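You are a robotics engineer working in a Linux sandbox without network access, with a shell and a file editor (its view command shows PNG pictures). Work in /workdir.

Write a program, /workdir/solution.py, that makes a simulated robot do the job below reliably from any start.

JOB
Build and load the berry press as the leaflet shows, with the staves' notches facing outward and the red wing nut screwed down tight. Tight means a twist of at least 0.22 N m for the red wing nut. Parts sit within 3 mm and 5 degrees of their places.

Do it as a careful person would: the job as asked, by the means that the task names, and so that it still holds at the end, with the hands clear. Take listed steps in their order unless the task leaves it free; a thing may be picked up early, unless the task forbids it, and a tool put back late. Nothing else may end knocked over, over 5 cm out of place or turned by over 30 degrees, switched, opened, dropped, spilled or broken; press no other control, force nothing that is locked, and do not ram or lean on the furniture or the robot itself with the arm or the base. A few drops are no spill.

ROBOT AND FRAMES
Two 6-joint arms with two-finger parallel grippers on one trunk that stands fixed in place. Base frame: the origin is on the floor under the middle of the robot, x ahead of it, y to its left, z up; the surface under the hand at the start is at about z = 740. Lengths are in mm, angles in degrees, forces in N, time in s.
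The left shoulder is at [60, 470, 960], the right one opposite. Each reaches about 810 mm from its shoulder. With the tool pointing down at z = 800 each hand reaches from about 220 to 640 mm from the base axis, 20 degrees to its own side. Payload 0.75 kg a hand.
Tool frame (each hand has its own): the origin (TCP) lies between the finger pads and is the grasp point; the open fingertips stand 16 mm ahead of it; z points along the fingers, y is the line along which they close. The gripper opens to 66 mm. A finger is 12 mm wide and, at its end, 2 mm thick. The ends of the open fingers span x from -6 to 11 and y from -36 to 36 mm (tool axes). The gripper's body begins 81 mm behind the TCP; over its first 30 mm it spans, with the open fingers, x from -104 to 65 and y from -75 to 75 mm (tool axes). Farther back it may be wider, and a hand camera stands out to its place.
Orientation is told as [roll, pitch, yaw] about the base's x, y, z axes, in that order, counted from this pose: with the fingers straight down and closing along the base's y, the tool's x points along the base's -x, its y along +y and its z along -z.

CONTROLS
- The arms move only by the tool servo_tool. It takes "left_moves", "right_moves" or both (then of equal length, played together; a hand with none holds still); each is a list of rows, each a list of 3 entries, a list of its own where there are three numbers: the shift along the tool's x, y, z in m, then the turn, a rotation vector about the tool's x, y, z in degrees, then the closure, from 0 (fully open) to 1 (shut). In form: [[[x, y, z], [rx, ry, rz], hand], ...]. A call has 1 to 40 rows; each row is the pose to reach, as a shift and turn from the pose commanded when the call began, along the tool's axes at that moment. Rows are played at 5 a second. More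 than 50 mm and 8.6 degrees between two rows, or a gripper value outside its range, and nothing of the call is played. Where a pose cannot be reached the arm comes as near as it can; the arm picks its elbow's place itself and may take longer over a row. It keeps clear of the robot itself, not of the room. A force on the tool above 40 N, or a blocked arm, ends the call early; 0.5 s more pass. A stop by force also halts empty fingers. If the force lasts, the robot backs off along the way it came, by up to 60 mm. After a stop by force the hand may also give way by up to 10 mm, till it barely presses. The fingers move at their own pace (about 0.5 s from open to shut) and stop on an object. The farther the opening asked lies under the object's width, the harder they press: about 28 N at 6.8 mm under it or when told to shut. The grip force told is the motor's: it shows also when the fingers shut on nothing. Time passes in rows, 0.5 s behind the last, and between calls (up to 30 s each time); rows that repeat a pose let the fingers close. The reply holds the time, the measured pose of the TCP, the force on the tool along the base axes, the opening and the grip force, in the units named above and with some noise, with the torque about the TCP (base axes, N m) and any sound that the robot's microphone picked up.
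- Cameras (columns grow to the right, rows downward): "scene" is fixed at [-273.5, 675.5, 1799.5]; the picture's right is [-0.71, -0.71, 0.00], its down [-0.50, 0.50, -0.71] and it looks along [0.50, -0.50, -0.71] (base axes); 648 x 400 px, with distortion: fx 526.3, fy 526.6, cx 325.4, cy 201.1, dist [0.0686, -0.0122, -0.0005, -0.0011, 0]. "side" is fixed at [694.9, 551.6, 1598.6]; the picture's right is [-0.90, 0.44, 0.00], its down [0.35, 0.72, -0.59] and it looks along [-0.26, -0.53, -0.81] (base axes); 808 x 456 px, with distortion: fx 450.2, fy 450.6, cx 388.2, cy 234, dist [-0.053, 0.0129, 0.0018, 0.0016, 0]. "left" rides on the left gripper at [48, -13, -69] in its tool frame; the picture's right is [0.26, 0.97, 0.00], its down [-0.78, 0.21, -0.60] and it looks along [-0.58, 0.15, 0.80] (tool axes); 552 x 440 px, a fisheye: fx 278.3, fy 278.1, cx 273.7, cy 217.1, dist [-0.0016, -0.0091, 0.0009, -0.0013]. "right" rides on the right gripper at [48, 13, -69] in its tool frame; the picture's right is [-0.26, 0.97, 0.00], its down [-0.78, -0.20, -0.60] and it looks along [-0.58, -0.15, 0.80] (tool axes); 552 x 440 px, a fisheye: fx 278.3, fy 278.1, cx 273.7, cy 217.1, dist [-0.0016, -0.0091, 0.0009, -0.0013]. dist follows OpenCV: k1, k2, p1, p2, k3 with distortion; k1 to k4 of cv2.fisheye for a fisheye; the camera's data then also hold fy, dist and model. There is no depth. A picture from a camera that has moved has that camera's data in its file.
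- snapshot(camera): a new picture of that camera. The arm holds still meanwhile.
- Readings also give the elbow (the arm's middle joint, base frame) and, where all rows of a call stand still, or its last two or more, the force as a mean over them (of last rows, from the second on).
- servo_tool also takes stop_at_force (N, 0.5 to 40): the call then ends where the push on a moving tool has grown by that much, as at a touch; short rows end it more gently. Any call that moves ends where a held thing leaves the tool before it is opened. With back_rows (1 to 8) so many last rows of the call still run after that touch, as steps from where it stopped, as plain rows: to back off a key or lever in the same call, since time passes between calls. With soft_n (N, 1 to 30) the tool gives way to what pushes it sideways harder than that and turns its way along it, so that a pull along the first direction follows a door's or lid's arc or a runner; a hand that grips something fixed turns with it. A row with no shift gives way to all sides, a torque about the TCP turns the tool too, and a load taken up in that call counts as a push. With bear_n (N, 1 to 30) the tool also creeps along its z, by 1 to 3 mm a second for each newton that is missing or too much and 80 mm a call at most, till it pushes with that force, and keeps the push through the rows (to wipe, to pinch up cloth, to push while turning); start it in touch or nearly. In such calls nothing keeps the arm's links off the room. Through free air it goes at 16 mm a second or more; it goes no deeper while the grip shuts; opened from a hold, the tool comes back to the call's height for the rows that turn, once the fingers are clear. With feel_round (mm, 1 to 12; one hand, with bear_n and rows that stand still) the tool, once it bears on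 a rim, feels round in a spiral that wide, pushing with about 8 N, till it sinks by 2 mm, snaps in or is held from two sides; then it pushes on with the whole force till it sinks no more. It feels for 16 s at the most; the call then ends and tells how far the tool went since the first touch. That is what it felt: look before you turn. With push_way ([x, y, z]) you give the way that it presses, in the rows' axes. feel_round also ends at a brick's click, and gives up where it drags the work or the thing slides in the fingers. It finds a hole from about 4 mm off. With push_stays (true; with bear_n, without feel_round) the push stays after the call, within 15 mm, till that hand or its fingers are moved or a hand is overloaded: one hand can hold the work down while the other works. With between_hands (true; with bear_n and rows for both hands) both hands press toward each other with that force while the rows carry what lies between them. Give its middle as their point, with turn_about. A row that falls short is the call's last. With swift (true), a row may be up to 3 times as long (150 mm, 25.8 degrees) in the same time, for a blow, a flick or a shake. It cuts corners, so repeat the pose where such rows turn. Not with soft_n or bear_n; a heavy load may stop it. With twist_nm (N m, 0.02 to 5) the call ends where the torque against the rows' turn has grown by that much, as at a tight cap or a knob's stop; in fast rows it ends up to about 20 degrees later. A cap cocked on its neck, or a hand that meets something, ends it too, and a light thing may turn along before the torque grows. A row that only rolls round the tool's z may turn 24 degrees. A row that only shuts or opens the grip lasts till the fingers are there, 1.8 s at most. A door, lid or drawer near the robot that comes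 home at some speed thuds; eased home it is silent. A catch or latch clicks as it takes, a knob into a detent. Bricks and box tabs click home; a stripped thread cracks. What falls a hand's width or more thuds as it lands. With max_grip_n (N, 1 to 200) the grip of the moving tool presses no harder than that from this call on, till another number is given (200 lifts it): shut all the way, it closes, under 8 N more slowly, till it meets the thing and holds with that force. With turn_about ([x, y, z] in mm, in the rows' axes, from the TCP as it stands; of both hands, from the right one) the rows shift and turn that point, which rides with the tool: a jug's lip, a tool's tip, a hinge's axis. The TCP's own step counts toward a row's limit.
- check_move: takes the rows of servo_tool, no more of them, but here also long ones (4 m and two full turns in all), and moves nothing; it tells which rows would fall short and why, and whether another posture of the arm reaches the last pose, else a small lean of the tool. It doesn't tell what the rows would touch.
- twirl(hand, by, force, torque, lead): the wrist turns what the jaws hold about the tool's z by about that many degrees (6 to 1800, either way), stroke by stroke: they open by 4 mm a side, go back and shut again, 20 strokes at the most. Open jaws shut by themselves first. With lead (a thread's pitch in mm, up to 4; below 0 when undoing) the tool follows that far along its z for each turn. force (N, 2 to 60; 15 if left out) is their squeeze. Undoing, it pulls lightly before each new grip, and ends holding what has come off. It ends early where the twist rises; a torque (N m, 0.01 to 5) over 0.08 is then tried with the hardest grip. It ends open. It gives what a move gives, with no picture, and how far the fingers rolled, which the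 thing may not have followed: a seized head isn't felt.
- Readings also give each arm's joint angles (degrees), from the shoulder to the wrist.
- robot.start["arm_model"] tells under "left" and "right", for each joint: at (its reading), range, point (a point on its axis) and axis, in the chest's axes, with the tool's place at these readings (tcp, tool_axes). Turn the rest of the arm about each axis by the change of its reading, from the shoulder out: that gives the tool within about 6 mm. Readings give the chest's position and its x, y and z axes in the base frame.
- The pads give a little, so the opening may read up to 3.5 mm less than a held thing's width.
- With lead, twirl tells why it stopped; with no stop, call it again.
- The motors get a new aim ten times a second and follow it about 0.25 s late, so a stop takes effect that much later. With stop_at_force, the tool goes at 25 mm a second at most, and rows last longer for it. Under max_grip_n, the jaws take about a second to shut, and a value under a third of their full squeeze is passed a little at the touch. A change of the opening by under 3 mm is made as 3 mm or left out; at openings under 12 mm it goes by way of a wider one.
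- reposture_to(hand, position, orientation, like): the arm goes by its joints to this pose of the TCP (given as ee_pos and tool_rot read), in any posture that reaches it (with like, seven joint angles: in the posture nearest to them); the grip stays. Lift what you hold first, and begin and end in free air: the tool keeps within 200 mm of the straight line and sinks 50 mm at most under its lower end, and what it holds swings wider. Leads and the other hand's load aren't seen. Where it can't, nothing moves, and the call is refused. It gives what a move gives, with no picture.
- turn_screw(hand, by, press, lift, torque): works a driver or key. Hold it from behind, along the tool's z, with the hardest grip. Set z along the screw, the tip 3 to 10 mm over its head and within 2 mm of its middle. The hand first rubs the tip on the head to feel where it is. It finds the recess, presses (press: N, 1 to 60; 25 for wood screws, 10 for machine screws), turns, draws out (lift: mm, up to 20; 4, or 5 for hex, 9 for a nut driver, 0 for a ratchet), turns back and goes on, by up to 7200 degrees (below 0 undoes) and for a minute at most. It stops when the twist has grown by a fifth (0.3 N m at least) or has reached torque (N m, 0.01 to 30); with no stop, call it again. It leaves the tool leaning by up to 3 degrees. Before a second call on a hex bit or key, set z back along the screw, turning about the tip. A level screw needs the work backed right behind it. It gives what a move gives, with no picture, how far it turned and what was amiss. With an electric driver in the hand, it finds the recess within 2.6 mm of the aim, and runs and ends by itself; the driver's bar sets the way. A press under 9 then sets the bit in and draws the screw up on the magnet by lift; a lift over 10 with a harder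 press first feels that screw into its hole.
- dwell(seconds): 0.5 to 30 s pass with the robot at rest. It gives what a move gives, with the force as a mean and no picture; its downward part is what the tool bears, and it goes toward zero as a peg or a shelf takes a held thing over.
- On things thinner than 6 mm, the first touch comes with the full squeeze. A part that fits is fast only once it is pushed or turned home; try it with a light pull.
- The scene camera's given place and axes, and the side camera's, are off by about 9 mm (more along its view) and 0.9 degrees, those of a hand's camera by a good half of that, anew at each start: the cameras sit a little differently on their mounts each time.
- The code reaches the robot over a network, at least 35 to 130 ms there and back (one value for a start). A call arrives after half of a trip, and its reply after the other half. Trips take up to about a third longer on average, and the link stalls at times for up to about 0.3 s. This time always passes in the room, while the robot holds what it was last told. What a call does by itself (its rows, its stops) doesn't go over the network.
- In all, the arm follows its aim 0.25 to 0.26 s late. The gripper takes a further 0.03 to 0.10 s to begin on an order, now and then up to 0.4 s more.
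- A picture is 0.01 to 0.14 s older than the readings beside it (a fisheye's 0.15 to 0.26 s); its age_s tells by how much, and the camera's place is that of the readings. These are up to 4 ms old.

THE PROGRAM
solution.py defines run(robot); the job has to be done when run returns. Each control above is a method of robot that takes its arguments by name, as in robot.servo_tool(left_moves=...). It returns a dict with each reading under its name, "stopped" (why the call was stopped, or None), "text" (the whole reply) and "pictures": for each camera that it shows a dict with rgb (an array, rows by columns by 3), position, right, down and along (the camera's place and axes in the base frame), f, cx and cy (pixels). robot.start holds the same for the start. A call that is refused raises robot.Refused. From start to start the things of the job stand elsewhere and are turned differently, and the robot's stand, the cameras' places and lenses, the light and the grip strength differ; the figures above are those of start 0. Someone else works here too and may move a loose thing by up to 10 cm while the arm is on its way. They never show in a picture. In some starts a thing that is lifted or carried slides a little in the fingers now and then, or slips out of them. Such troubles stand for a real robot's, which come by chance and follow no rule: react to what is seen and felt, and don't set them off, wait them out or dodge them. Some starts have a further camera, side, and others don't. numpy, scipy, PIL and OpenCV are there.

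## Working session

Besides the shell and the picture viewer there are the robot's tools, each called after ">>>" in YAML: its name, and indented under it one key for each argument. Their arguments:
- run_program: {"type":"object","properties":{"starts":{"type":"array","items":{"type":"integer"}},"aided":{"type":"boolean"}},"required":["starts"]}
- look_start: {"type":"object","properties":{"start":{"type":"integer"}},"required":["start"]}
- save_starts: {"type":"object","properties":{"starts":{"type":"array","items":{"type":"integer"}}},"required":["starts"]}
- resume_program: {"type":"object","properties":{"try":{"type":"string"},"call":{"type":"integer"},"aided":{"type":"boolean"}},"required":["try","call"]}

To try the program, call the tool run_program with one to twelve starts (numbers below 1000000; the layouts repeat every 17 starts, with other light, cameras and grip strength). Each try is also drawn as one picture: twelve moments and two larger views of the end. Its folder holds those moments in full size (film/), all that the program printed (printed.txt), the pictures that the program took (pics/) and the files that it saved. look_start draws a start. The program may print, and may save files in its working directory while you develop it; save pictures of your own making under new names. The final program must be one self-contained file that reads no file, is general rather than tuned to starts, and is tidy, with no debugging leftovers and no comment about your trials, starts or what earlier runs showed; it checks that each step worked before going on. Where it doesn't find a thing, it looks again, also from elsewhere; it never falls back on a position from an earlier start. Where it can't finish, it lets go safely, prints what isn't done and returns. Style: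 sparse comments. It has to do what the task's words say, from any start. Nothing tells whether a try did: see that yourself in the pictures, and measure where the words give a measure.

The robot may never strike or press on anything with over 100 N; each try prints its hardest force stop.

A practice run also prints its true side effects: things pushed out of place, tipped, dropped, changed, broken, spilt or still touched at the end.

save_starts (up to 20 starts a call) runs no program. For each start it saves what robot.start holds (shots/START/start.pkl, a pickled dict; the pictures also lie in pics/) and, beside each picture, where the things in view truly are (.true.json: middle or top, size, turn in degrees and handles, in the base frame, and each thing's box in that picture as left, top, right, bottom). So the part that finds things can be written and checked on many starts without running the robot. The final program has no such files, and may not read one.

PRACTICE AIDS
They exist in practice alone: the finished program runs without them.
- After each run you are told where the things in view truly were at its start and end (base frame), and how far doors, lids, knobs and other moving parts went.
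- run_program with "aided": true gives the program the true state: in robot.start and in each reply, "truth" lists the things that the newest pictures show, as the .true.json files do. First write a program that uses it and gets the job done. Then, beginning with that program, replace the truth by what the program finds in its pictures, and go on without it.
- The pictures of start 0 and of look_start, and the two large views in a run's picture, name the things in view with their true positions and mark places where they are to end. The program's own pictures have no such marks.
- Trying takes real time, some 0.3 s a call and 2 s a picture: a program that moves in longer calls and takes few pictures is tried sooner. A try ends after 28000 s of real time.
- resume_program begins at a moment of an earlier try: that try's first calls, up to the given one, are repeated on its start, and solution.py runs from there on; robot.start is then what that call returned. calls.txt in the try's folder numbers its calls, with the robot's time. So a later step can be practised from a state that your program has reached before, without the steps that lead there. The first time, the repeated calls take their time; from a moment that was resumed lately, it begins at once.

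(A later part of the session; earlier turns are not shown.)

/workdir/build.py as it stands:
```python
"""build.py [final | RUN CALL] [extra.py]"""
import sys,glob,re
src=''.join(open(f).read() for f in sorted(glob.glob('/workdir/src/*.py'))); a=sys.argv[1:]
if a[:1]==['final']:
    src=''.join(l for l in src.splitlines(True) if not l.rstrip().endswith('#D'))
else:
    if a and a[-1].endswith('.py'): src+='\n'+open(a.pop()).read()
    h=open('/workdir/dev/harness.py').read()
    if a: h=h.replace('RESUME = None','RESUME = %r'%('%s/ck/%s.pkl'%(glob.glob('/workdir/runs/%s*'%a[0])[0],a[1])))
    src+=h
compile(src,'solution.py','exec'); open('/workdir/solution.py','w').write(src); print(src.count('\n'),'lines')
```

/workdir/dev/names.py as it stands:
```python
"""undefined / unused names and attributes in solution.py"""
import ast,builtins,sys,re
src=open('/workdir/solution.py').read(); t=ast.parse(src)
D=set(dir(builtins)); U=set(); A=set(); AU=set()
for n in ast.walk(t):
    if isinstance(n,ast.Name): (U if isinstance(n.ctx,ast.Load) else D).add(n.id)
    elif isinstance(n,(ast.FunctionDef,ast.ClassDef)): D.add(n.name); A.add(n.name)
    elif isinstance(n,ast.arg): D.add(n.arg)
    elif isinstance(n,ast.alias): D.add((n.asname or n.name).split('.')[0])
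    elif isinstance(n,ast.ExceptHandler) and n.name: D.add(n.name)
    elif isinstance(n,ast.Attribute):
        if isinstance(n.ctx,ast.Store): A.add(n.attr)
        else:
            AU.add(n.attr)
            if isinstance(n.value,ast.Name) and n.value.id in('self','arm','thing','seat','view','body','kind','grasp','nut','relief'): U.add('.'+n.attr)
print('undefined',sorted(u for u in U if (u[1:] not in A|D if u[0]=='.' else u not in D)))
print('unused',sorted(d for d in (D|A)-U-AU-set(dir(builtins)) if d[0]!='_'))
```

```bash
cd /workdir; python3 build.py final; python3 dev/names.py; sed -n 1,420p solution.py
```

```text
2533 lines
undefined []
unused ['run']
"""Builds and loads the berry press: pulp bags, staves, hoop, half boards, blocks, plate and wing nut.

The parts are found by fitting their shapes to the hand cameras' pictures. Each is looked at before it is
taken, over its seat and after it is let go. Lengths are in mm, angles in degrees; poses are 4 x 4 matrices.
"""
from collections import Counter, namedtuple
from contextlib import contextmanager
from copy import copy
from functools import cached_property, lru_cache, partial
from itertools import islice, permutations, product
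from operator import itemgetter

import numpy as np
import cv2
from scipy.ndimage import maximum_filter1d
from scipy.optimize import least_squares
from scipy.spatial import ConvexHull, cKDTree
from scipy.spatial.transform import Rotation

TABLE = 740.0
EX, EY, EZ = np.eye(3)
first = itemgetter(0)


# ---------------------------------------------------------------- geometry

def unit(v):
    v = np.asarray(v, float)
    return v / (np.linalg.norm(v, axis=-1, keepdims=True) + 1e-12)


def norm(v):
    return float(np.linalg.norm(v))


def wrap(a, period=360.0):
    return (a + period / 2) % period - period / 2


def heading(v):
    return float(np.degrees(np.arctan2(v[1], v[0])))


def polar(angle, r=1.0, z=0.0):
    return np.array([r * np.cos(np.radians(angle)), r * np.sin(np.radians(angle)), z])


def pose(x=0.0, y=0.0, z=0.0, yaw=0.0):
    T = turn(EZ * yaw)
    T[:3, 3] = x, y, z
    return T


def turn(rotvec):
    T = np.eye(4)
    T[:3, :3] = cv2.Rodrigues(np.radians(rotvec))[0]
    return T


def motion(d):
    """Pose from a shift (mm) and a rotation vector (degrees)."""
    T = turn(d[3:])
    T[:3, 3] = d[:3]
    return T


def offset(T):
    return np.r_[T[:3, 3], Rotation.from_matrix(T[:3, :3]).as_rotvec(degrees=True)]


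def inv(T):
    M = np.eye(4)
    M[:3, :3] = T[:3, :3].T
    M[:3, 3] = -T[:3, :3].T @ T[:3, 3]
    return M


def apply(T, P):
    return np.asarray(P, float) @ T[:3, :3].T + T[:3, 3]


def shifted(T, d):
    M = T.copy()
    M[:3, 3] += d
    return M


def yaw_of(T):
    return heading(T[:3, 0])


def lean_of(T):
    return float(np.degrees(np.arccos(np.clip(T[2, 2], -1, 1))))


def gap(A, B):
    """Distance and angle between two poses."""
    d = offset(inv(A) @ B)
    return norm(d[:3]), norm(d[3:])


# ---------------------------------------------------------------- kinematics

SHOULDER = {'left': np.array([60.0, 470.0, 960.0]), 'right': np.array([60.0, -470.0, 960.0])}
DOWN = turn(EY * 180)
UPPER, FORE, HAND = np.array([59.55, 0, 300.0]), 300.0, 199.8
REACH = 590.0
PLATFORM = np.array([160.0, 838.0])  # its front face and its top


def forward(side, q):
    T = pose(*SHOULDER[side], q[0]) @ turn(EY * q[1]) @ pose(*UPPER) @ turn(EY * q[2]) @ pose(z=FORE, yaw=q[3])
    return T @ turn(EY * q[4]) @ pose(z=HAND, yaw=q[5])


def nearer(p):
    return min(SHOULDER, key=lambda side: norm(p - SHOULDER[side]))


def wrist(side, T):
    return T[:3, 3] - HAND * T[:3, 2] - SHOULDER[side]


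def joints(side, T):
    w, upper, bend = wrist(side, T), norm(UPPER), np.arctan2(UPPER[0], UPPER[2])
    elbow = np.arccos(np.clip((w @ w - upper ** 2 - FORE ** 2) / (2 * FORE * upper), -1, 1))
    lift = np.arctan2(np.hypot(w[0], w[1]), w[2]) - np.arctan2(FORE * np.sin(elbow), upper + FORE * np.cos(elbow))
    q = np.r_[heading(w), np.degrees([lift - bend, elbow + bend])]
    M = (inv(pose(yaw=q[0]) @ turn(EY * (q[1] + q[2]))) @ T)[:3, :3]
    return np.r_[q, heading(M[:, 2]), np.degrees(np.arccos(np.clip(M[2, 2], -1, 1))), heading(M[2] * [-1, 1, 1])]


def change(A, B):
    """Shift and turn from pose A to pose B, along the base axes."""
    return np.r_[B[:3, 3] - A[:3, 3], Rotation.from_matrix(B[:3, :3] @ A[:3, :3].T).as_rotvec(degrees=True)]


def jacobian(side, q):
    T = forward(side, q)
    return np.transpose([change(T, forward(side, q + 0.01 * e)) / 0.01 for e in np.eye(6)])


# ---------------------------------------------------------------- shapes

class Shape:
    """Convex pieces and turned profiles, with points along their edges."""

    def __init__(self, colour=None):
        self.colour, self.cover = colour, self
        self.edges = np.zeros((0, 14))
        self.hulls, self.cones, self.corners, self.faces, self.skins = [], [], [], [], {}

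    def add_edges(self, P, T, Na, Nb, crease, weight):
        n = len(P)
        cols = [np.broadcast_to(c, (n, 3)) for c in (P, T, Na, Nb)]
        self.edges = np.vstack([self.edges, np.c_[(*cols, np.full(n, crease), np.full(n, weight))]])

    def hull(self, points, step=4.0, weight=1.0, sharp=20.0, keep=None):
        points = np.asarray(points, float)
        h = ConvexHull(points)
        self.hulls.append(h.equations[np.unique(h.equations.round(4), axis=0, return_index=True)[1]])
        self.corners.append(points[h.vertices])
        self.faces.extend(points[h.simplices])
        for i, tri in enumerate(h.simplices if weight else []):
            for k, j in enumerate(h.neighbors[i]):
                na, nb = h.equations[i, :3], h.equations[j, :3]
                if j < i or na @ nb > 0.9999:
                    continue
                a, b = points[np.delete(tri, k)]
                n = int(norm(b - a) / step + 0.7)
                if n and (keep is None or keep(a, b)):
                    P = a + np.outer((np.arange(n) + 0.5) / n, b - a)
                    self.add_edges(P, unit(b - a), na, nb, na @ nb < np.cos(np.radians(sharp)), weight)
        return self

    def box(self, x, y, z, at=np.eye(4), **options):
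        return self.hull(apply(at, [(a, b, c) for a in x for b in y for c in z]), **options)

    def prism(self, section, x, at=np.eye(4), **options):
        """A section in y and z, drawn out along x."""
        return self.hull(apply(at, [(a, b, c) for a in x for b, c in section]), **options)

    def lathe(self, profile, centre=(0.0, 0.0), step=4.0, weight=1.0, sharp=20.0, hide=()):
        """A closed profile of (r, z), counterclockwise, turned about an upright axis."""
        prof = np.asarray(profile, float)
        side = unit(np.roll(prof, -1, 0) - prof)
        normals = np.c_[side[:, 1], -side[:, 0]]
        for i, (r, z) in enumerate(prof):
            nxt = prof[(i + 1) % len(prof)]
            if max(r, nxt[0]) > 0:
                self.cones.append([*centre, r, z, *nxt, *normals[i], step, weight])
            if r > 0:
                n = int(2 * np.pi * r / step) + 6
                a = (np.arange(n) + 0.37 * i) * 2 * np.pi / n
                out = np.c_[np.cos(a), np.sin(a), 0 * a]
                P = out * r + [*centre, z]
                na, nb = (out * m[0] + EZ * m[1] for m in (normals[i - 1], normals[i]))
                self.corners.append(P[::max(1, n // 16)])
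                if weight and i not in hide:
                    crease = normals[i - 1] @ normals[i] < np.cos(np.radians(sharp))
                    self.add_edges(P, np.cross(EZ, out), na, nb, crease, weight)
        return self

    def outline(self, eye):
        """Edge points that face the eye: place, direction, outward normal (0 at creases), weight."""
        E = self.edges
        to_eye = unit(eye - E[:, :3])
        fa, fb = (E[:, 6:9] * to_eye).sum(1), (E[:, 9:12] * to_eye).sum(1)
        rim = fa * fb < 0
        ok = rim | ((E[:, 12] > 0) & (np.minimum(fa, fb) > 0))
        rows = [np.c_[E[:, :6], unit(E[:, 6:9] + E[:, 9:12]) * rim[:, None], E[:, 13]][ok]]
        for cx, cy, r0, z0, r1, z1, a, b, step, weight in self.cones:
            e = eye - [cx, cy, 0]
            c = (r0 - b * (e[2] - z0) / a) / np.hypot(e[0], e[1] + 1e-9) if a > 0.3 and weight else 2
            n = int(np.hypot(r1 - r0, z1 - z0) / step + 0.5)
            for s in (-1, 1) if abs(c) < 1 and n else ():
                out = polar(heading(e) + s * np.degrees(np.arccos(c)))
                p0, p1 = out * r0 + [cx, cy, z0], out * r1 + [cx, cy, z1]
                P = p0 + np.outer((np.arange(n) + 0.5) / n, p1 - p0)
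                rows.append(np.c_[P, np.tile(np.r_[unit(p1 - p0), out * a + EZ * b, weight], (n, 1))])
        return np.vstack(rows)

    def hides(self, eye, P, slack=0.5):
        """Which of the points lie behind this shape as seen from the eye."""
        hidden = np.zeros(len(P), bool)
        D = P - eye
        length = np.linalg.norm(D, axis=1)
        D = D / length[:, None]
        mid, size = self.ball
        along = D @ (mid - eye)
        near = np.flatnonzero((norm(mid - eye) ** 2 - along ** 2 < size ** 2) & (length > along - size))
        D, end, hit = D[near], length[near] - slack, hidden[near]
        with np.errstate(divide='ignore', invalid='ignore'):
            for planes in self.hulls if len(near) else ():
                rate = D @ planes[:, :3].T
                t = -(planes[:, :3] @ eye + planes[:, 3] + 0.05) / rate
                enter, leave = np.where(rate < 0, t, 0).max(1), np.where(rate >= 0, t, 1e9).min(1)
                hit |= enter < np.minimum(leave, end)
            for cx, cy, r0, z0, r1, z1, a, b, _, _ in self.cones if len(near) else ():
                e = eye - [cx, cy, 0]
                if abs(a) < 1e-6:
                    roots = [(z0 - e[2]) / D[:, 2]]
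                else:
                    k, m = r0 - b * (e[2] - z0) / a, -b * D[:, 2] / a
                    A, B = (D[:, :2] ** 2).sum(1) - m * m, D[:, :2] @ e[:2] - k * m
                    root = np.sqrt(B * B - A * (e[:2] @ e[:2] - k * k) - 1e-3)
                    roots = [(-B - root) / A, (-B + root) / A]
                for t in roots:
                    X = e + D * t[:, None]
                    s = (np.hypot(X[:, 0], X[:, 1]) - r0) / (r1 - r0) if abs(a) < 1e-6 else (X[:, 2] - z0) / (z1 - z0)
                    hit |= (t > 0) & (t < end - slack) & (s >= 0) & (s <= 1)
        hidden[near] = hit
        return hidden

    @cached_property
    def ball(self):
        points = np.vstack(self.corners)
        middle = (points.min(0) + points.max(0)) / 2
        return middle, np.linalg.norm(points - middle, axis=1).max() + 2

    def skin(self, step):
        """Points all over the surface, about a step apart."""
        if step not in self.skins:
            P = []
            for a, b, c in self.faces:
                n = int(max(norm(a - b), norm(b - c), norm(c - a)) / step * 1.5) + 1
                u, v = np.triu_indices(n + 1)
                P.append(a + np.outer(u, b - c) / n + np.outer(v, c - a) / n)
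            for cx, cy, r0, z0, r1, z1, *_ in self.cones:
                for r, z in np.linspace((r0, z0), (r1, z1), int(np.hypot(r1 - r0, z1 - z0) / step) + 2):
                    a = np.linspace(0, 2 * np.pi, int(2 * np.pi * r / step) + 2)
                    P.append(np.c_[cx + r * np.cos(a), cy + r * np.sin(a), z + 0 * a])
            P = np.vstack(P)
            P = P[np.argsort(-np.linalg.norm(P - self.ball[0], axis=1))]
            self.skins[step] = P[np.unique(np.floor(P / step), axis=0, return_index=True)[1]]
        return self.skins[step]


# ---------------------------------------------------------------- the hands and the parts

def finger_shape(side):
    def points(rows):
        return [(x, side * y, z) for x, y, z in rows]
    blade = [(8.8, 0, 16), (-0.9, 0, 16), (8.8, 2.1, 16), (-0.9, 2.1, 16),
             (20.2, 5.7, -42), (20.2, 27.8, -42), (-25.8, 6.9, -54), (-25.8, 26, -54)]
    shape = Shape('dark').hull(points(blade), step=1.5, sharp=120, keep=lambda a, b: max(a[2], b[2]) > 0)
    swollen = [(x + np.sign(x - 4), y + out, z + 1) for (x, y, z), out in zip(blade, (-1, -1, 1, 1, -1, 1, -1, 1))]
    shape.cover = Shape().hull(points(swollen), weight=0)
    knuckle = [(21, -41), (26, -46), (28, -54), (25, -61), (20, -80), (-26, -80), (-27, -52)]
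    shape.cover.hull(points([(x, y, z) for x, z in knuckle for y in (4.5, 29)]), weight=0)
    return shape


FINGERS = {side: finger_shape(side) for side in (-1, 1)}


def fingers(width, **options):
    return [Body(FINGERS[side], pose(y=side * width / 2), **options) for side in (-1, 1)]


def hand_shape(side):
    body = Shape()
    for box in (((-26, 26), (-76, 76), (-112, -76)), ((-104, -20), (-24, 24), (-140, -92)),
                ((25, 68), (side * 3, side * 25), (-95, -66)), ((-35, 35), (-35, 35), (-235, -110))):
        body.box(*box, weight=0)
    return body


HANDS = {'left': hand_shape(-1), 'right': hand_shape(1)}


@lru_cache(None)
def hand_cloud(side, width):
    """Points on the gripper in the tool's frame; a narrow gap between the fingers counts as solid."""
    clouds = [HANDS[side].skin(7)]
    for way, finger in FINGERS.items():
        tip, rest = finger.skin(2), finger.cover.skin(5)
        points = np.vstack([tip[tip[:, 2] > -25], rest[rest[:, 2] <= -25]])
        clouds.append(points + EY * way * width / 2)
    if width < 26:
        clouds.append(points[::3] * [1, 0, 1])
    return np.vstack(clouds)


def base_shape():
    """The dish with its ten sockets, its rib along x and its three legs."""
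    dish = [(0, 39.7), (91.6, 39.7), (93.5, 46), (97, 62), (91.5, 62), (91.5, FLOOR), (0, FLOOR)]
    s, top, spread = Shape('green').lathe(dish, hide=(5,), sharp=40), 67.3, np.tan(np.radians(18))
    wall = [(77.3, FLOOR), (77.3, top), (72.1, top), (70.2, 64.6), (70.2, FLOOR)]
    lip = [(50.6, FLOOR), (50.6, top), (54.2, top), (55.2, 65.5), (55.2, FLOOR)]
    wedge = [(59, 3.2, FLOOR), (59, 3.2, 64), (59.6, 2.2, top), (73.4, 7.9, FLOOR), (73.4, 7.9, 64), (73.4, 6.7, top)]
    for a in range(0, 360, 36):
        s.hull(apply(pose(yaw=a + 18), [(r, side * r * spread, z) for side in (-1, 1) for r, z in wall]), sharp=35,
               keep=lambda a, b: min(a[2], b[2]) > 60 and norm(a - b) > 20)
        s.hull(apply(pose(yaw=a + 18), [(r, y, z) for y in (-10, 10) for r, z in lip]), sharp=35,
               keep=lambda a, b: max(a[2], b[2]) > 60)
        s.hull(apply(pose(yaw=a), [(r, side * y, z) for side in (-1, 1) for r, y, z in wedge]), sharp=35,
               keep=lambda a, b: min(a[2], b[2]) > 66)
    s.prism([(-9.1, FLOOR), (9.1, FLOOR), (6.4, 57.4), (-6.4, 57.4)], (-46, 46))
    leg = [(105.7, 10, 2.5), (88, 10, 2.5), (76.6, 12.8, 39.7), (50, 12.8, 39.7)]
    for a in (90, 210, 330):
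        s.hull(apply(pose(yaw=a), [(r, side * y, z) for side in (-1, 1) for r, y, z in leg]),
               keep=lambda a, b: min(a[2], b[2]) < 30)
    return s


FLOOR, SPINDLE_TOP = 50.0, 216.0
BASE = base_shape()
SPINDLE = Shape('steel').lathe([(0, 57), (6.9, 57), (6.9, SPINDLE_TOP - 4), (3.9, SPINDLE_TOP), (0, SPINDLE_TOP)],
                               hide=(1,))
PRESS = [(BASE, np.eye(4)), (SPINDLE, np.eye(4))]
SPOUT = Shape().box((-8, 8), (-127, -85), (15, 50), weight=0)


def arc(r, y, n):
    a = np.degrees(np.arcsin(y / r))
    return [polar(b, r)[:2] for b in np.linspace(a, 180 - a, n)]


def stave_shape():
    """The notch is at the top, on the +y side."""
    corners = (13.6, 6.2, 0), (14.5, 7, 5), (14.5, 7, 77.6)
    trunk = [(a * x, b * y, z) for a in (-1, 1) for b in (-1, 1) for x, y, z in corners]
    tenon = [(14.5, -7, 77.6), (14.5, 1.6, 77.6), (14.5, 1.6, 90), (13.3, -1.8, 95), (13.3, -6.8, 95), (14.5, -7, 90)]
    s = Shape('oak').hull(trunk, step=2, sharp=40)
    return s.hull([(a * x, y, z) for a in (-1, 1) for x, y, z in tenon], step=2, sharp=40)


def hoop_shape():
    s = Shape('green').lathe([(68.5, 0), (73, 0), (73, 16), (67, 16), (67, 7)], sharp=50)
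    for side in (-1, 1):
        s.box((side * 72, side * 91.5), (-10.2, 10.2), (0, 16), step=2.5)
    return s


def bag_shape():
    half = ((48.7, 10.7, 0), (47.7, 10.7, 22), (43.9, 12.5, 29.6), (41.8, 20.3, 31))
    rings = half + tuple((r, flat, -z) for r, flat, z in half[1:])
    points = [(x, y - 29.5, z + 31) for r, flat, z in rings for x, y in arc(r, flat, 17)]
    return Shape('berry').hull(points, step=3, sharp=80)


def board_shape():
    s, outer, inner, thickness = Shape('beech'), arc(53, 0.3, 25), arc(9, 0.3, 5), 13.7
    for k in range(4):
        sector = outer[6 * k:6 * k + 7] + inner[k:k + 2]
        s.hull([(x, y - 26.5, z) for x, y in sector for z in (0, thickness)], step=3, sharp=40,
               keep=lambda a, b: norm(a - b) < 30 or max(a[1], b[1]) < -26)
    knob = [(0, thickness), (5.8, thickness), (7.8, 40), (0, 40)]
    return s.lathe(knob, centre=(0, 1.5), step=2, hide=(1,))


def block_shape():
    return Shape('walnut').box((-11.1, 11.1), (-27.1, 27.1), (0.9, 35.1), step=2.5)


def plate_shape():
    top = [(7.6, 5), (37.6, 5), (37.6, 5.5), (15.8, 5.5), (15.8, 19.5), (7.6, 19.5)]
    underside = [(7.6, 0), (36.6, 0), (36.6, 4.5), (7.6, 4.5)]
    return Shape('grey').lathe(top, step=2.5, hide=(0,)).lathe(underside, weight=0)


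def nut_shape():
    s = Shape('red').lathe([(6.7, 0), (16.6, 0), (16.6, 24.8), (6.7, 24.8)], step=2.5)
    wing = (14, 5.4), (33, 5.4), (44.5, 13.8), (44.5, 24.4), (14, 24.4)
    for side in (-1, 1):
        s.hull([(side * x, y, z) for y in (-5.3, 5.3) for x, z in wing], step=2.5, sharp=50)
    return s


def rack_shape():
    s = Shape().box((-116, 116), (-44, 44), (-8, 0), weight=0)
    for y in ((-44, -38.5), (-22.5, -16), (16, 22.5), (38.5, 44)):
        s.box((-116, 116), y, (0, 10), weight=0)
    return s


class Kind:
    """A kind of part or group: its shape, the turn after which it looks the same, and its level as supplied."""
```

```bash
cd /workdir; sed -n 420,860p solution.py
```

```text
    def __init__(self, name, shape, period, level=TABLE, slots=(np.eye(4),), reversible=False):
        self.name, self.shape, self.period, self.level, self.reversible = name, shape, period, level, reversible
        self.parts = [(shape, at) for at in slots]
        corners = np.vstack([apply(at, np.vstack(shape.corners)) for at in slots])
        self.middle = (corners.min(0) + corners.max(0)) / 2
        self.radius = np.linalg.norm(corners - self.middle, axis=1).max()

    def resting(self, rotvec):
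        """The pose, over the origin and touching its level, of a part that is turned so."""
        T = turn(rotvec) @ pose(*-self.middle)
        return shifted(T, -apply(T, self.shape.skin(4))[:, 2].min() * EZ)

    def settled(self, T):
        """A measured pose, made upright where it is nearly so and kept out of the table."""
        if self.reversible and lean_of(T) > 90:
            T = T @ pose(*self.middle) @ turn(180 * EY) @ pose(*-self.middle)
        p = apply(T, self.middle)
        for level in (TABLE, self.level):
            if lean_of(T) < 6 and abs(p[2] - self.middle[2] - level) < 4.5:
                return pose(p[0], p[1], level, yaw_of(T)) @ pose(*-self.middle[:2])
        return shifted(T, max(0, TABLE - apply(T, self.shape.skin(4))[:, 2].min()) * EZ)


BAG = Kind('pulp bag', bag_shape(), 360, TABLE + 4, reversible=True)
STAVE = Kind('stave', stave_shape(), 360, TABLE + 8)
HOOP = Kind('hoop', hoop_shape(), 180, reversible=True)
BOARD = Kind('half board', board_shape(), 360)
BLOCK = Kind('block', block_shape(), 180, reversible=True)
PLATE = Kind('plate', plate_shape(), 15)
NUT = Kind('wing nut', nut_shape(), 180)
BAG_PAIR = Kind('tray', BAG.shape, 180, BAG.level, [pose(yaw=a) @ pose(y=35) for a in (0, 180)])
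STAVE_ROWS = Kind('rack', STAVE.shape, 360, STAVE.level, [pose(x, y) for y in (30, -30) for x in range(-88, 89, 44)])
RACK = Kind('rack', rack_shape(), 180)
TRAY = Kind('tray', Shape().box((-68, 68), (-77, 77), (-4, 12), weight=0), 180)
HEAP = Kind('heap', Shape().box((-45, 45), (-45, 45), (95, 100), weight=0), 90)


# ---------------------------------------------------------------- pictures

class Lens:
    """A hand camera's fisheye."""

    def __init__(self, pic):
        self.f = np.array([pic['f'], pic.get('fy', pic['f'])])
        self.c = np.array([pic['cx'], pic['cy']])
        self.k = np.asarray(pic['dist'], float)
        self.size = np.array(pic['rgb'].shape[1::-1])

    def project(self, Q):
        k = self.k
        r = np.hypot(Q[..., 0], Q[..., 1]) + 1e-9
        a = np.minimum(np.arctan2(r, Q[..., 2]), 1.5)
        m = a * (1 + a ** 2 * (k[0] + a ** 2 * (k[1] + a ** 2 * (k[2] + a ** 2 * k[3]))))
        return Q[..., :2] * (m / r)[..., None] * self.f + self.c

    def rays(self, uv):
        K = np.array([[self.f[0], 0, self.c[0]], [0, self.f[1], self.c[1]], [0, 0, 1]])
        xy = cv2.fisheye.undistortPoints(np.asarray(uv, float).reshape(-1, 1, 2), K, self.k).reshape(-1, 2)
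        return unit(np.c_[xy, np.ones(len(xy))])

    def inside(self, uv, margin=3):
        framed = (uv > margin).all(-1) & (uv < self.size - 1 - margin).all(-1)
        return framed & (np.linalg.norm((uv - self.c) / self.f, axis=-1) < 1.0)


def sample(image, uv):
    uv = np.asarray(uv, np.float32)
    flat = uv.reshape(-1, 2)
    rows = -(-len(flat) // 1024)
    grid = np.resize(flat, (max(rows, 1), 1024, 2)) if len(flat) else np.zeros((1, 1024, 2), np.float32)
    out = cv2.remap(image, grid, None, cv2.INTER_LINEAR, borderMode=cv2.BORDER_REPLICATE)
    return out.reshape(-1, *image.shape[2:])[:len(flat)].reshape(*uv.shape[:-1], *image.shape[2:])


def above(x, level, soft):
    return np.clip((x - level) / (2 * soft) + 0.5, 0, 1)


def between(x, low, high, soft):
    return above(x, low, soft) - above(x, high, soft)


def beech(shading):
    return lambda light, red, blue: (above(red - blue + np.maximum(shading * light, 0.35 * light), 0.085, 0.07)
                                     * above(-red, -0.21, 0.04))


# Tones are logarithms, counted from the table's colour.
COLOURS = {
    'green': lambda light, red, blue: above(-red, 0.22, 0.08),
    'dark': lambda light, red, blue: above(-light, 0.5, 0.25),
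    'steel': lambda light, red, blue: 0.5 + 0 * light,
    'oak': lambda light, red, blue: above(red, 0.16, 0.05) * above(-blue, 0.1, 0.06),
    'glossy oak': lambda light, red, blue: between(red, 0.13, 0.6, 0.07),
    'tan': lambda light, red, blue: above(red, 0.05, 0.08) * (1 - above(red + blue, 0.42, 0.08)),
    'walnut': lambda light, red, blue: between(red, 0.19, 0.55, 0.05) * between(blue, -0.3, 0.08, 0.05),
    'pale walnut': lambda *tones: np.maximum(COLOURS['walnut'](*tones), 0.6 * COLOURS['tan'](*tones)),
    'red': lambda light, red, blue: above(red - blue, 0.4, 0.1) * above(red, 0.55, 0.1),
    'berry': lambda light, red, blue: (between(red, 0.08, 0.74, 0.05)
                                       * above(blue - np.minimum(0.4 * red, 0.1), 0.03, 0.05)),
    'glossy berry': lambda light, red, blue: above(red, 0.05, 0.1) * above(red + blue, 0.15, 0.15),
    'pale berry': lambda *tones: np.maximum(COLOURS['glossy berry'](*tones), 0.7 * above(tones[1], -0.16, 0.06)),
    'beech': beech(0.35), 'near beech': beech(0.28), 'shaded beech': beech(0.17),
    'grey': lambda light, red, blue: above(blue - red, 0.11, 0.05) * between(red, -0.2, 0.08, 0.04),
    'table': lambda light, red, blue: (between(red, -0.08, 0.1, 0.02) * between(blue, -0.18, 0.11, 0.02)
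                                       * above(light, -0.9, 0.1)),
    'paper': lambda light, red, blue: above(blue - red, 0.16, 0.04) * above(light, -0.5, 0.1),
}
ON_TABLE = {'oak': 'glossy oak', 'berry': 'glossy berry', 'walnut': 'pale walnut', 'beech': 'near beech'}
ON_PRESS = {'oak': 'tan', 'berry': 'pale berry', 'walnut': 'pale walnut', 'beech': 'shaded beech'}


class View:
    """A picture, with its camera's mount on the tool and the tool's estimated pose."""

    def __init__(self, pic, tool, mount, white=np.zeros(3), own=()):
        self.pic, self.lens = pic, Lens(pic)
        self.tool, self.mount, self.own = tool, mount, list(own)
        rgb = cv2.GaussianBlur(pic['rgb'].astype(np.float32), (0, 0), 0.6)
        r, g, b = np.moveaxis(np.log(rgb + 10) - np.float32(white), 2, 0)
        self.glare = (above(rgb[..., :2], 249, 4) @ [0.45, 0.4]) * (1 - above(rgb[..., 2], 247, 5))  # overexposed wood
        self.tones = np.dstack([(r + g + b) / 3, r - g, b - g])
        self.masks = {}

    @property
    def camera(self):
        return self.tool @ self.mount

    def project(self, P):
        return self.lens.project(apply(inv(self.camera), P))

    def on_level(self, uv, z):
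        D = self.lens.rays(uv) @ self.camera[:3, :3].T
        eye = self.camera[:3, 3]
        return eye + D * ((z - eye[2]) / np.minimum(D[:, 2], -1e-3))[:, None]

    def mask(self, colour):
        if colour not in self.masks:
            mask = COLOURS[colour](*np.moveaxis(self.tones, 2, 0))
            self.masks[colour] = np.maximum(mask, self.glare * ('beech' in colour)).astype(np.float32)
        return self.masks[colour]

    def clear(self):
        """1 where the picture shows neither the lens's rim nor the hand."""
        if 'clear' not in self.masks:
            mask = self.lens.inside(np.dstack(np.meshgrid(*map(np.arange, self.lens.size))), 0).astype(np.float32)
            for shape, T, _ in solids(self, []):
                for corners in shape.cover.corners:
                    P = np.linspace(corners, corners[:, None], 6).reshape(-1, 3)
                    cv2.fillConvexPoly(mask, cv2.convexHull(self.project(apply(T, P)).astype(np.int32)), 0)
            self.masks['clear'] = mask
        return self.masks['clear']


# ---------------------------------------------------------------- fitting shapes to pictures

class Body:
    """Shapes whose common pose a fit may change by about sigma, along and about the axes of a pivot."""

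    def __init__(self, parts, T, sigma=0.0, held=False, pivot=None, seen=1.0):
        self.parts = [(parts, np.eye(4))] if isinstance(parts, Shape) else parts
        self.held, self.seen, self.prior = held, seen, T
        self.pivot = pivot if pivot is not None else np.eye(4) if held else pose(*T[:3, 3], yaw_of(T))
        self.sigma = np.maximum(np.broadcast_to(sigma, 6), 1e-3)
        self.d = np.zeros(6)
        self.score = self.count = self.matched = 0.0

    @property
    def T(self):
        return self.pivot @ motion(self.d) @ inv(self.pivot) @ self.prior

    def placed(self, view):
        return view.tool @ self.T if self.held else self.T


def solids(view, bodies):
    return [(shape, body.placed(view) @ at, body.seen) for body in bodies + view.own for shape, at in body.parts]


def covered(eye, P, things):
    hidden = np.zeros(len(P), bool)
    for shape, T, seen in things:
        M = inv(T)
        hidden[~hidden] = (shape if seen else shape.cover).hides(apply(M, eye), apply(M, P[~hidden]))
    return hidden


class Trace:
    """The edge points of one shape that a view shows, and the steps in the picture near them."""

    def __init__(self, view, shape, T, things, cropped=True):
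        eye = view.camera[:3, 3]
        E = shape.outline(apply(inv(T), eye))
        E[:, :9] = np.c_[apply(T, E[:, :3]), E[:, 3:6] @ T[:3, :3].T, E[:, 6:9] @ T[:3, :3].T]
        E = E[view.lens.inside(view.project(E[:, :3]))] if cropped else E[np.abs(E[:, 6:9]).sum(1) > 0]
        E = E[~covered(eye, E[:, :3], things)]
        self.colour, self.P, self.uv = shape.colour, E[:, :3], view.project(E[:, :3])
        along = view.project(self.P + 0.1 * E[:, 3:6]) - self.uv
        self.normal = unit(along) @ [[0, 1], [-1, 0]]
        self.normal[((view.project(self.P + 0.1 * E[:, 6:9]) - self.uv) * self.normal).sum(1) < 0] *= -1
        self.weight = E[:, 9] * np.minimum(1, np.linalg.norm(along, axis=1) / 0.07)
        self.rim = np.abs(E[:, 6:9]).sum(1) > 0
        if self.rim.any():
            beyond = eye + 1500 * view.lens.rays((self.uv + 2.5 * self.normal)[self.rim]) @ view.camera[:3, :3].T
            self.rim[self.rim] = ~covered(eye, beyond, [t for t in things if t[0].colour == shape.colour])

    def search(self, view, reach):
        s = np.arange(-reach - 4, reach + 5.0)
        line = self.uv[:, None] + s[:, None] * self.normal[:, None]
        side = (self.normal @ [[0, 1], [-1, 0]])[:, None] * 1.2
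        tones = sum(sample(view.tones, line + k * side) for k in (-1, 0, 1)) / 3
        step = np.linalg.norm((tones[:, 2:] - tones[:, :-2]) * [1.0, 1.5, 1.5], axis=2)
        a, b, c = step[:, 2:-4], step[:, 3:-3], step[:, 4:-2]
        self.place = s[4:-4] + np.clip(0.5 * (a - c) / np.minimum(a - 2 * b + c, -1e-6), -0.5, 0.5)
        self.strength = np.where((b >= a) & (b > c) & (b > 0.025), b ** 2 / (b ** 2 + 0.07 ** 2), 0)
        m = sample(view.mask(self.colour), line)
        inner, outer = (m[:, 1:-7] + m[:, 2:-6]) / 2, (m[:, 6:-2] + m[:, 7:-1]) / 2
        self.strength *= np.where(self.rim[:, None], (0.02 + inner) * (1 - 0.9 * outer), 0.4 * (0.05 + inner * outer))
        self.strength *= view.lens.inside(line[:, 4:-4], 2)

    def pull(self, view, X, width):
        """How far off the nearby steps lie, how well they match, and how that changes with each point."""
        now = view.project(X)
        miss = self.place - ((now - self.uv) * self.normal).sum(1)[:, None]
        like = self.strength * np.exp(-0.5 * (miss / width) ** 2)
        total = like.sum(1)
        grad = np.stack([((view.project(X + 0.1 * e) - now) * self.normal).sum(1) for e in np.eye(3)], 1) / 0.1
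        return (like * miss).sum(1) / (total + 1e-9), total, grad


def fit(view, bodies, tool_sigma=0.0, reach=10, finest=0.8):
    """Moves the bodies and the view's tool pose till the bodies' edges lie on the picture's."""
    hand = Body([], view.tool, tool_sigma, pivot=pose(*view.tool[:3, 3]))
    watched = [b for b in bodies if b.seen]
    free = [hand] + [b for b in watched if b.sigma.max() > 0.01]
    stiffness = np.concatenate([b.sigma ** -2.0 for b in free])
    width = reach / 2
    while True:
        things, traces = solids(view, bodies), []
        for b in watched:
            for shape, at in b.parts:
                trace = Trace(view, shape, b.placed(view) @ at, things)
                trace.search(view, int(2.5 * width) + 1)
                traces.append((b, trace, apply(inv(b.placed(view)), trace.P)))
        for w in np.maximum(width * np.array([1, 1, 0.8, 0.65, 0.55]), finest):
            H, g = np.diag(stiffness), -stiffness * np.concatenate([b.d for b in free])
            for b in watched:
                b.count = b.matched = 1e-9
            for b, trace, P in traces:
                X = apply(b.placed(view), P)
                miss, total, grad = trace.pull(view, X, w)
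                weight = trace.weight * np.where(trace.rim, 1, min(1, (1.5 / w) ** 2))
                trust = weight * total / (total + 0.08)
                b.count, b.matched = b.count + weight.sum(), b.matched + trust.sum()
                trust *= b.seen * np.minimum(1, 0.25 + total) / (4 * min(w, 2.5) ** 2)
                J = np.zeros((len(X), len(g)))
                for i, f in enumerate(free):
                    if f is b or (f is hand and not b.held):
                        G = view.tool @ f.pivot if f.held else f.pivot
                        arm = np.radians(np.cross(X - apply(G, f.d[:3]), grad))
                        J[:, 6 * i:6 * i + 6] = np.c_[grad @ G[:3, :3], arm @ G[:3, :3]] * (1 if f is b else -1)
                H += J.T @ (J * trust[:, None])
                g += J.T @ (trust * miss)
            for b, step in zip(free, np.linalg.solve(H, g).reshape(-1, 6)):
                b.d = b.d + step
            view.tool = hand.T
        if width <= finest:
            break
        width = max(width * 0.5, finest)
    for b in watched:
        b.score = b.matched / (b.count + 1)
    view.score = sum(b.matched for b in watched if not b.held) / sum([1] + [b.count for b in watched if not b.held])
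    view.knowledge = np.linalg.inv(np.linalg.inv(H)[:6, :6]) - np.diag(stiffness[:6])


# ---------------------------------------------------------------- finding things

def hunt(view, parts, starts, reach):
    """For each start pose, the nearby level shift at which the outline best fences in the parts' colour."""
    colour = parts[0][0].colour
    blur = max(1.0, reach / 12)
    mask = cv2.GaussianBlur(view.mask(colour), (0, 0), blur)
    clear = view.clear()
    grid = np.stack(np.meshgrid(*[np.linspace(-reach, reach, 13)] * 2), -1).reshape(-1, 1, 2)
    found = []
    for T in starts:
        things = [(shape, T @ at, 1) for shape, at in parts]
        traces = [Trace(view, shape, at, things, False) for shape, at, _ in things]
        uv, normal = (np.vstack([getattr(t, name)[t.rim] for t in traces]) for name in ('uv', 'normal'))
        if len(uv) < 8:
            continue
        every = len(uv) // 120 + 1
        uv, normal = uv[::every] + grid, normal[::every] * 1.8 * blur
        match = ((sample(mask, uv - normal) - sample(mask, uv + normal)) * sample(clear, uv)).mean(1)
        middle = apply(T, parts[0][0].ball[0])
        moved = view.on_level(view.project(middle) + grid[match.argmax()], middle[2])[0]
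        found.append((match.max(), shifted(T, moved - middle)))
    return sorted(found, key=lambda f: -f[0])


def swing(view, body, steps):
    """Starts a body at that one of a grid of motions at which its outline best fences in its colour."""
    shape, frame = body.parts[0][0], view.tool @ body.pivot if body.held else body.pivot
    trace = Trace(view, shape, body.placed(view), solids(view, [body]))
    if trace.rim.sum() < 8:
        return
    every = np.flatnonzero(trace.rim)[::trace.rim.sum() // 150 + 1]
    P, normal, weight = apply(inv(frame), trace.P[every]), trace.normal[every], trace.weight[every]
    mask, D = cv2.GaussianBlur(view.mask(shape.colour), (0, 0), 1.5), np.array(list(product(*steps)), float)
    turns = Rotation.from_rotvec(D[:, 3:], degrees=True).as_matrix()
    uv = view.project(apply(frame, P @ turns.transpose(0, 2, 1) + D[:, None, :3]))
    match = (sample(mask, uv - 2.5 * normal) - sample(mask, uv + 2.5 * normal)) @ weight / weight.sum()
    body.d = D[np.argmax(match - 0.01 * np.linalg.norm(D / body.sigma, axis=1))]


def span(reach, step):
    return np.arange(-reach, reach + step / 2, step)


def blobs(view, colour, level, least):
    """Where the patches of a colour lie at that level, and their areas in square millimetres."""
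    mask = cv2.morphologyEx((view.mask(colour) * view.clear() > 0.5).astype(np.uint8), cv2.MORPH_OPEN, np.ones((3, 3)))
    _, _, stats, middles = cv2.connectedComponentsWithStats(mask)
    found = []
    for pixels, uv in zip(stats[1:, cv2.CC_STAT_AREA], middles[1:]):
        p = view.on_level(uv, level)[0]
        scale = norm(p - view.camera[:3, 3]) / view.lens.f[0]
        if pixels * scale ** 2 > least and pixels > 40 and 120 < p[0] < 800 and abs(p[1]) < 750:
            found.append((p, pixels * scale ** 2, scale))
    return found


def merit(view, body):
    """How well a fitted body matches: its edges, the colour they fence in, and how much of it is in view."""
    things, eye = solids(view, [body]), view.camera[:3, 3]
    steps, shown = [[0]], []
    for shape, T, _ in things[:len(body.parts)]:
        trace, mask = Trace(view, shape, T, things), view.mask(shape.colour)
        steps.append((sample(mask, trace.uv - 3 * trace.normal) - sample(mask, trace.uv + 3 * trace.normal))[trace.rim])
        uv = view.project(apply(T, shape.skin(6)))
        shown.append((sample(view.clear(), uv) * view.lens.inside(uv)).mean())
    return body.score * np.concatenate(steps).mean() * np.mean(shown)


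def appraise(view, kind, T, reach):
    """A body of that kind fitted near a pose on its level, with its merit."""
    tool, body = view.tool, Body(kind.parts, T, (8, 8, 0, 0, 0, 10))
    fit(view, [body], (0, 0, 3, 0.3, 0.3, 0), reach)
    body.view, body.kind, body.merit = view, kind, merit(view, body) + max(0, body.score - 0.55)
    view.tool = tool
    return body


def spot(view, kind):
    """Bodies of a kind that the view shows on their level."""
    for p, area, scale in blobs(view, kind.shape.colour, kind.level + kind.middle[2], 0.35 * kind.radius ** 2):
        if area > 12 * kind.radius ** 2 or scale > 2.0:
            continue
        starts = [pose(p[0], p[1], kind.level, yaw) for yaw in range(0, kind.period, 15)]
        tried = []
        for match, T in hunt(view, kind.parts, starts, min(0.8 * kind.radius, 50) / scale):
            if match < 0.12 or len(tried) == 3:
                break
            if all(abs(wrap(yaw_of(T) - yaw_of(S), kind.period)) > 35 for S in tried):
                tried.append(T)
                T = hunt(view, kind.parts, [T @ pose(yaw=a) for a in (-6, 0, 6)], 12)[0][1]
                yield appraise(view, kind, T, int(3 + 6 / scale))


def spot_group(views, group, shifts):
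    """The best match of a group of parts; as a row also matches when shifted by a part, the views vote on that."""
    found = sorted((body for view in views for body in spot(view, group)), key=lambda b: -b.merit)
    if not found:
        return None
    witnesses = list(dict.fromkeys(b.view for b in found if norm(b.T[:3, 3] - found[0].T[:3, 3]) < 100))[:4]
    votes = [[appraise(view, group, found[0].T @ pose(x), 10) for view in witnesses] for x in shifts]
    return max(max(votes, key=lambda bodies: sum(b.merit for b in bodies)), key=lambda b: b.merit)


def table_front(views):
    """How near a thing may stand: a little behind the last edge across the table that is no seam or shadow."""
    across = np.arange(150, 400, 1.5)
    P, rows = np.stack(np.meshgrid(across, np.arange(-560, 560, 8.0), TABLE), -1)[:, :, 0], []
    for view in views:
        uv = view.project(P)
        sees = (sample(view.clear(), uv) > 0.99) & (np.linalg.norm(P - view.camera[:3, 3], axis=2) < 480)
        tones = cv2.blur(sample(view.tones, uv), (1, 5)) * [0.5, 3, 3]
        sharp = maximum_filter1d(np.linalg.norm(tones[:, 8:-5] - tones[:, 5:-8], axis=2), 7, axis=1)
        lasting = np.linalg.norm(tones[:, 13:] - tones[:, :-13], axis=2)
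        rows.append(np.ma.array(np.minimum(sharp, lasting), mask=~(sees[:, 13:] & sees[:, :-13])))
    step = np.ma.median(np.ma.vstack(rows), 0).filled(0)
    return across[5:-8][step >= 0.75 * step.max()][-1] + 20


def walls(views):
    """Points of the table where the leaflet or a wall stands."""
    P = np.stack(np.meshgrid(np.arange(564, 900, 6.0), np.arange(-800, 800, 6.0), TABLE), -1)[:, :, 0]
    wood, paper = np.zeros((2, *P.shape[:2]))
    for view in views:
        uv = view.project(P)
        near = np.linalg.norm(P - view.camera[:3, 3], axis=2) < 750
        sees = sample(view.clear(), uv) * view.lens.inside(uv) * near
        wood += sees * sample(view.mask('table'), uv)
        paper += sees * sample(view.mask('paper'), uv)
    _, labels, stats, _ = cv2.connectedComponentsWithStats((paper > np.maximum(wood, 0.7)).astype(np.uint8))
    large = ((labels > 0) & (stats[labels, cv2.CC_STAT_AREA] > 300)).astype(np.uint8)
    return P[cv2.morphologyEx(large, cv2.MORPH_CLOSE, np.ones((9, 9))) > 0]


def sight_base(view, tool_sigma, facing=None):
    """The best match of the base in a view, as (merit, pose), or None; the view's tool pose is left as it was."""
    tool, best = view.tool, None
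    yaws, turns = (range(0, 120, 12), (0, 120, 240)) if facing is None else ([facing], [0])
    for p, _, scale in blobs(view, 'green', TABLE + FLOOR, 7000):
        found = hunt(view, PRESS[:1], [pose(p[0], p[1], TABLE, yaw) for yaw in yaws], 40 / scale)
        found = found and hunt(view, PRESS[:1], [found[0][1] @ pose(yaw=yaw) for yaw in span(12, 4)], 12 / scale)
        for yaw in turns if found and found[0][0] > 0.1 else ():
            body = Body(PRESS, found[0][1] @ pose(yaw=yaw), (12, 12, 0, 0, 0, 3))
            fit(view, [body], tool_sigma, reach=16)
            view.tool = tool
            if body.score > 0.55 and (best is None or body.score > best[1].score):
                best = (found[0][0] * body.score, body)
    return best and (best[0], best[1].T)


def calibrate(views):
    """The base's pose and both arms' joint offsets that agree with the survey's pictures."""
    loose = (10, 10, 10, 2.5, 2.5, 2.5)
    sightings = [(view, *found) for view in views for found in [sight_base(view, loose)] if found]
    if not sightings:
        return None, None

    def backing(T):
        return [(view, merit, S) for view, merit, S in sightings
                if norm(S[:3, 3] - T[:3, 3]) < 120 and abs(wrap(yaw_of(S) - yaw_of(T))) < 17]
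    sightings = max((backing(T) for _, _, T in sightings), key=lambda group: sum(merit for _, merit, _ in group))
    seen = []
    for view, _, T in sightings:
        fit(view, [Body(PRESS, T)], loose, reach=12)
        scatter = 9 * np.linalg.inv(view.knowledge) + np.diag([2, 2, 2, 0.4, 0.4, 0.4]) ** 2
```

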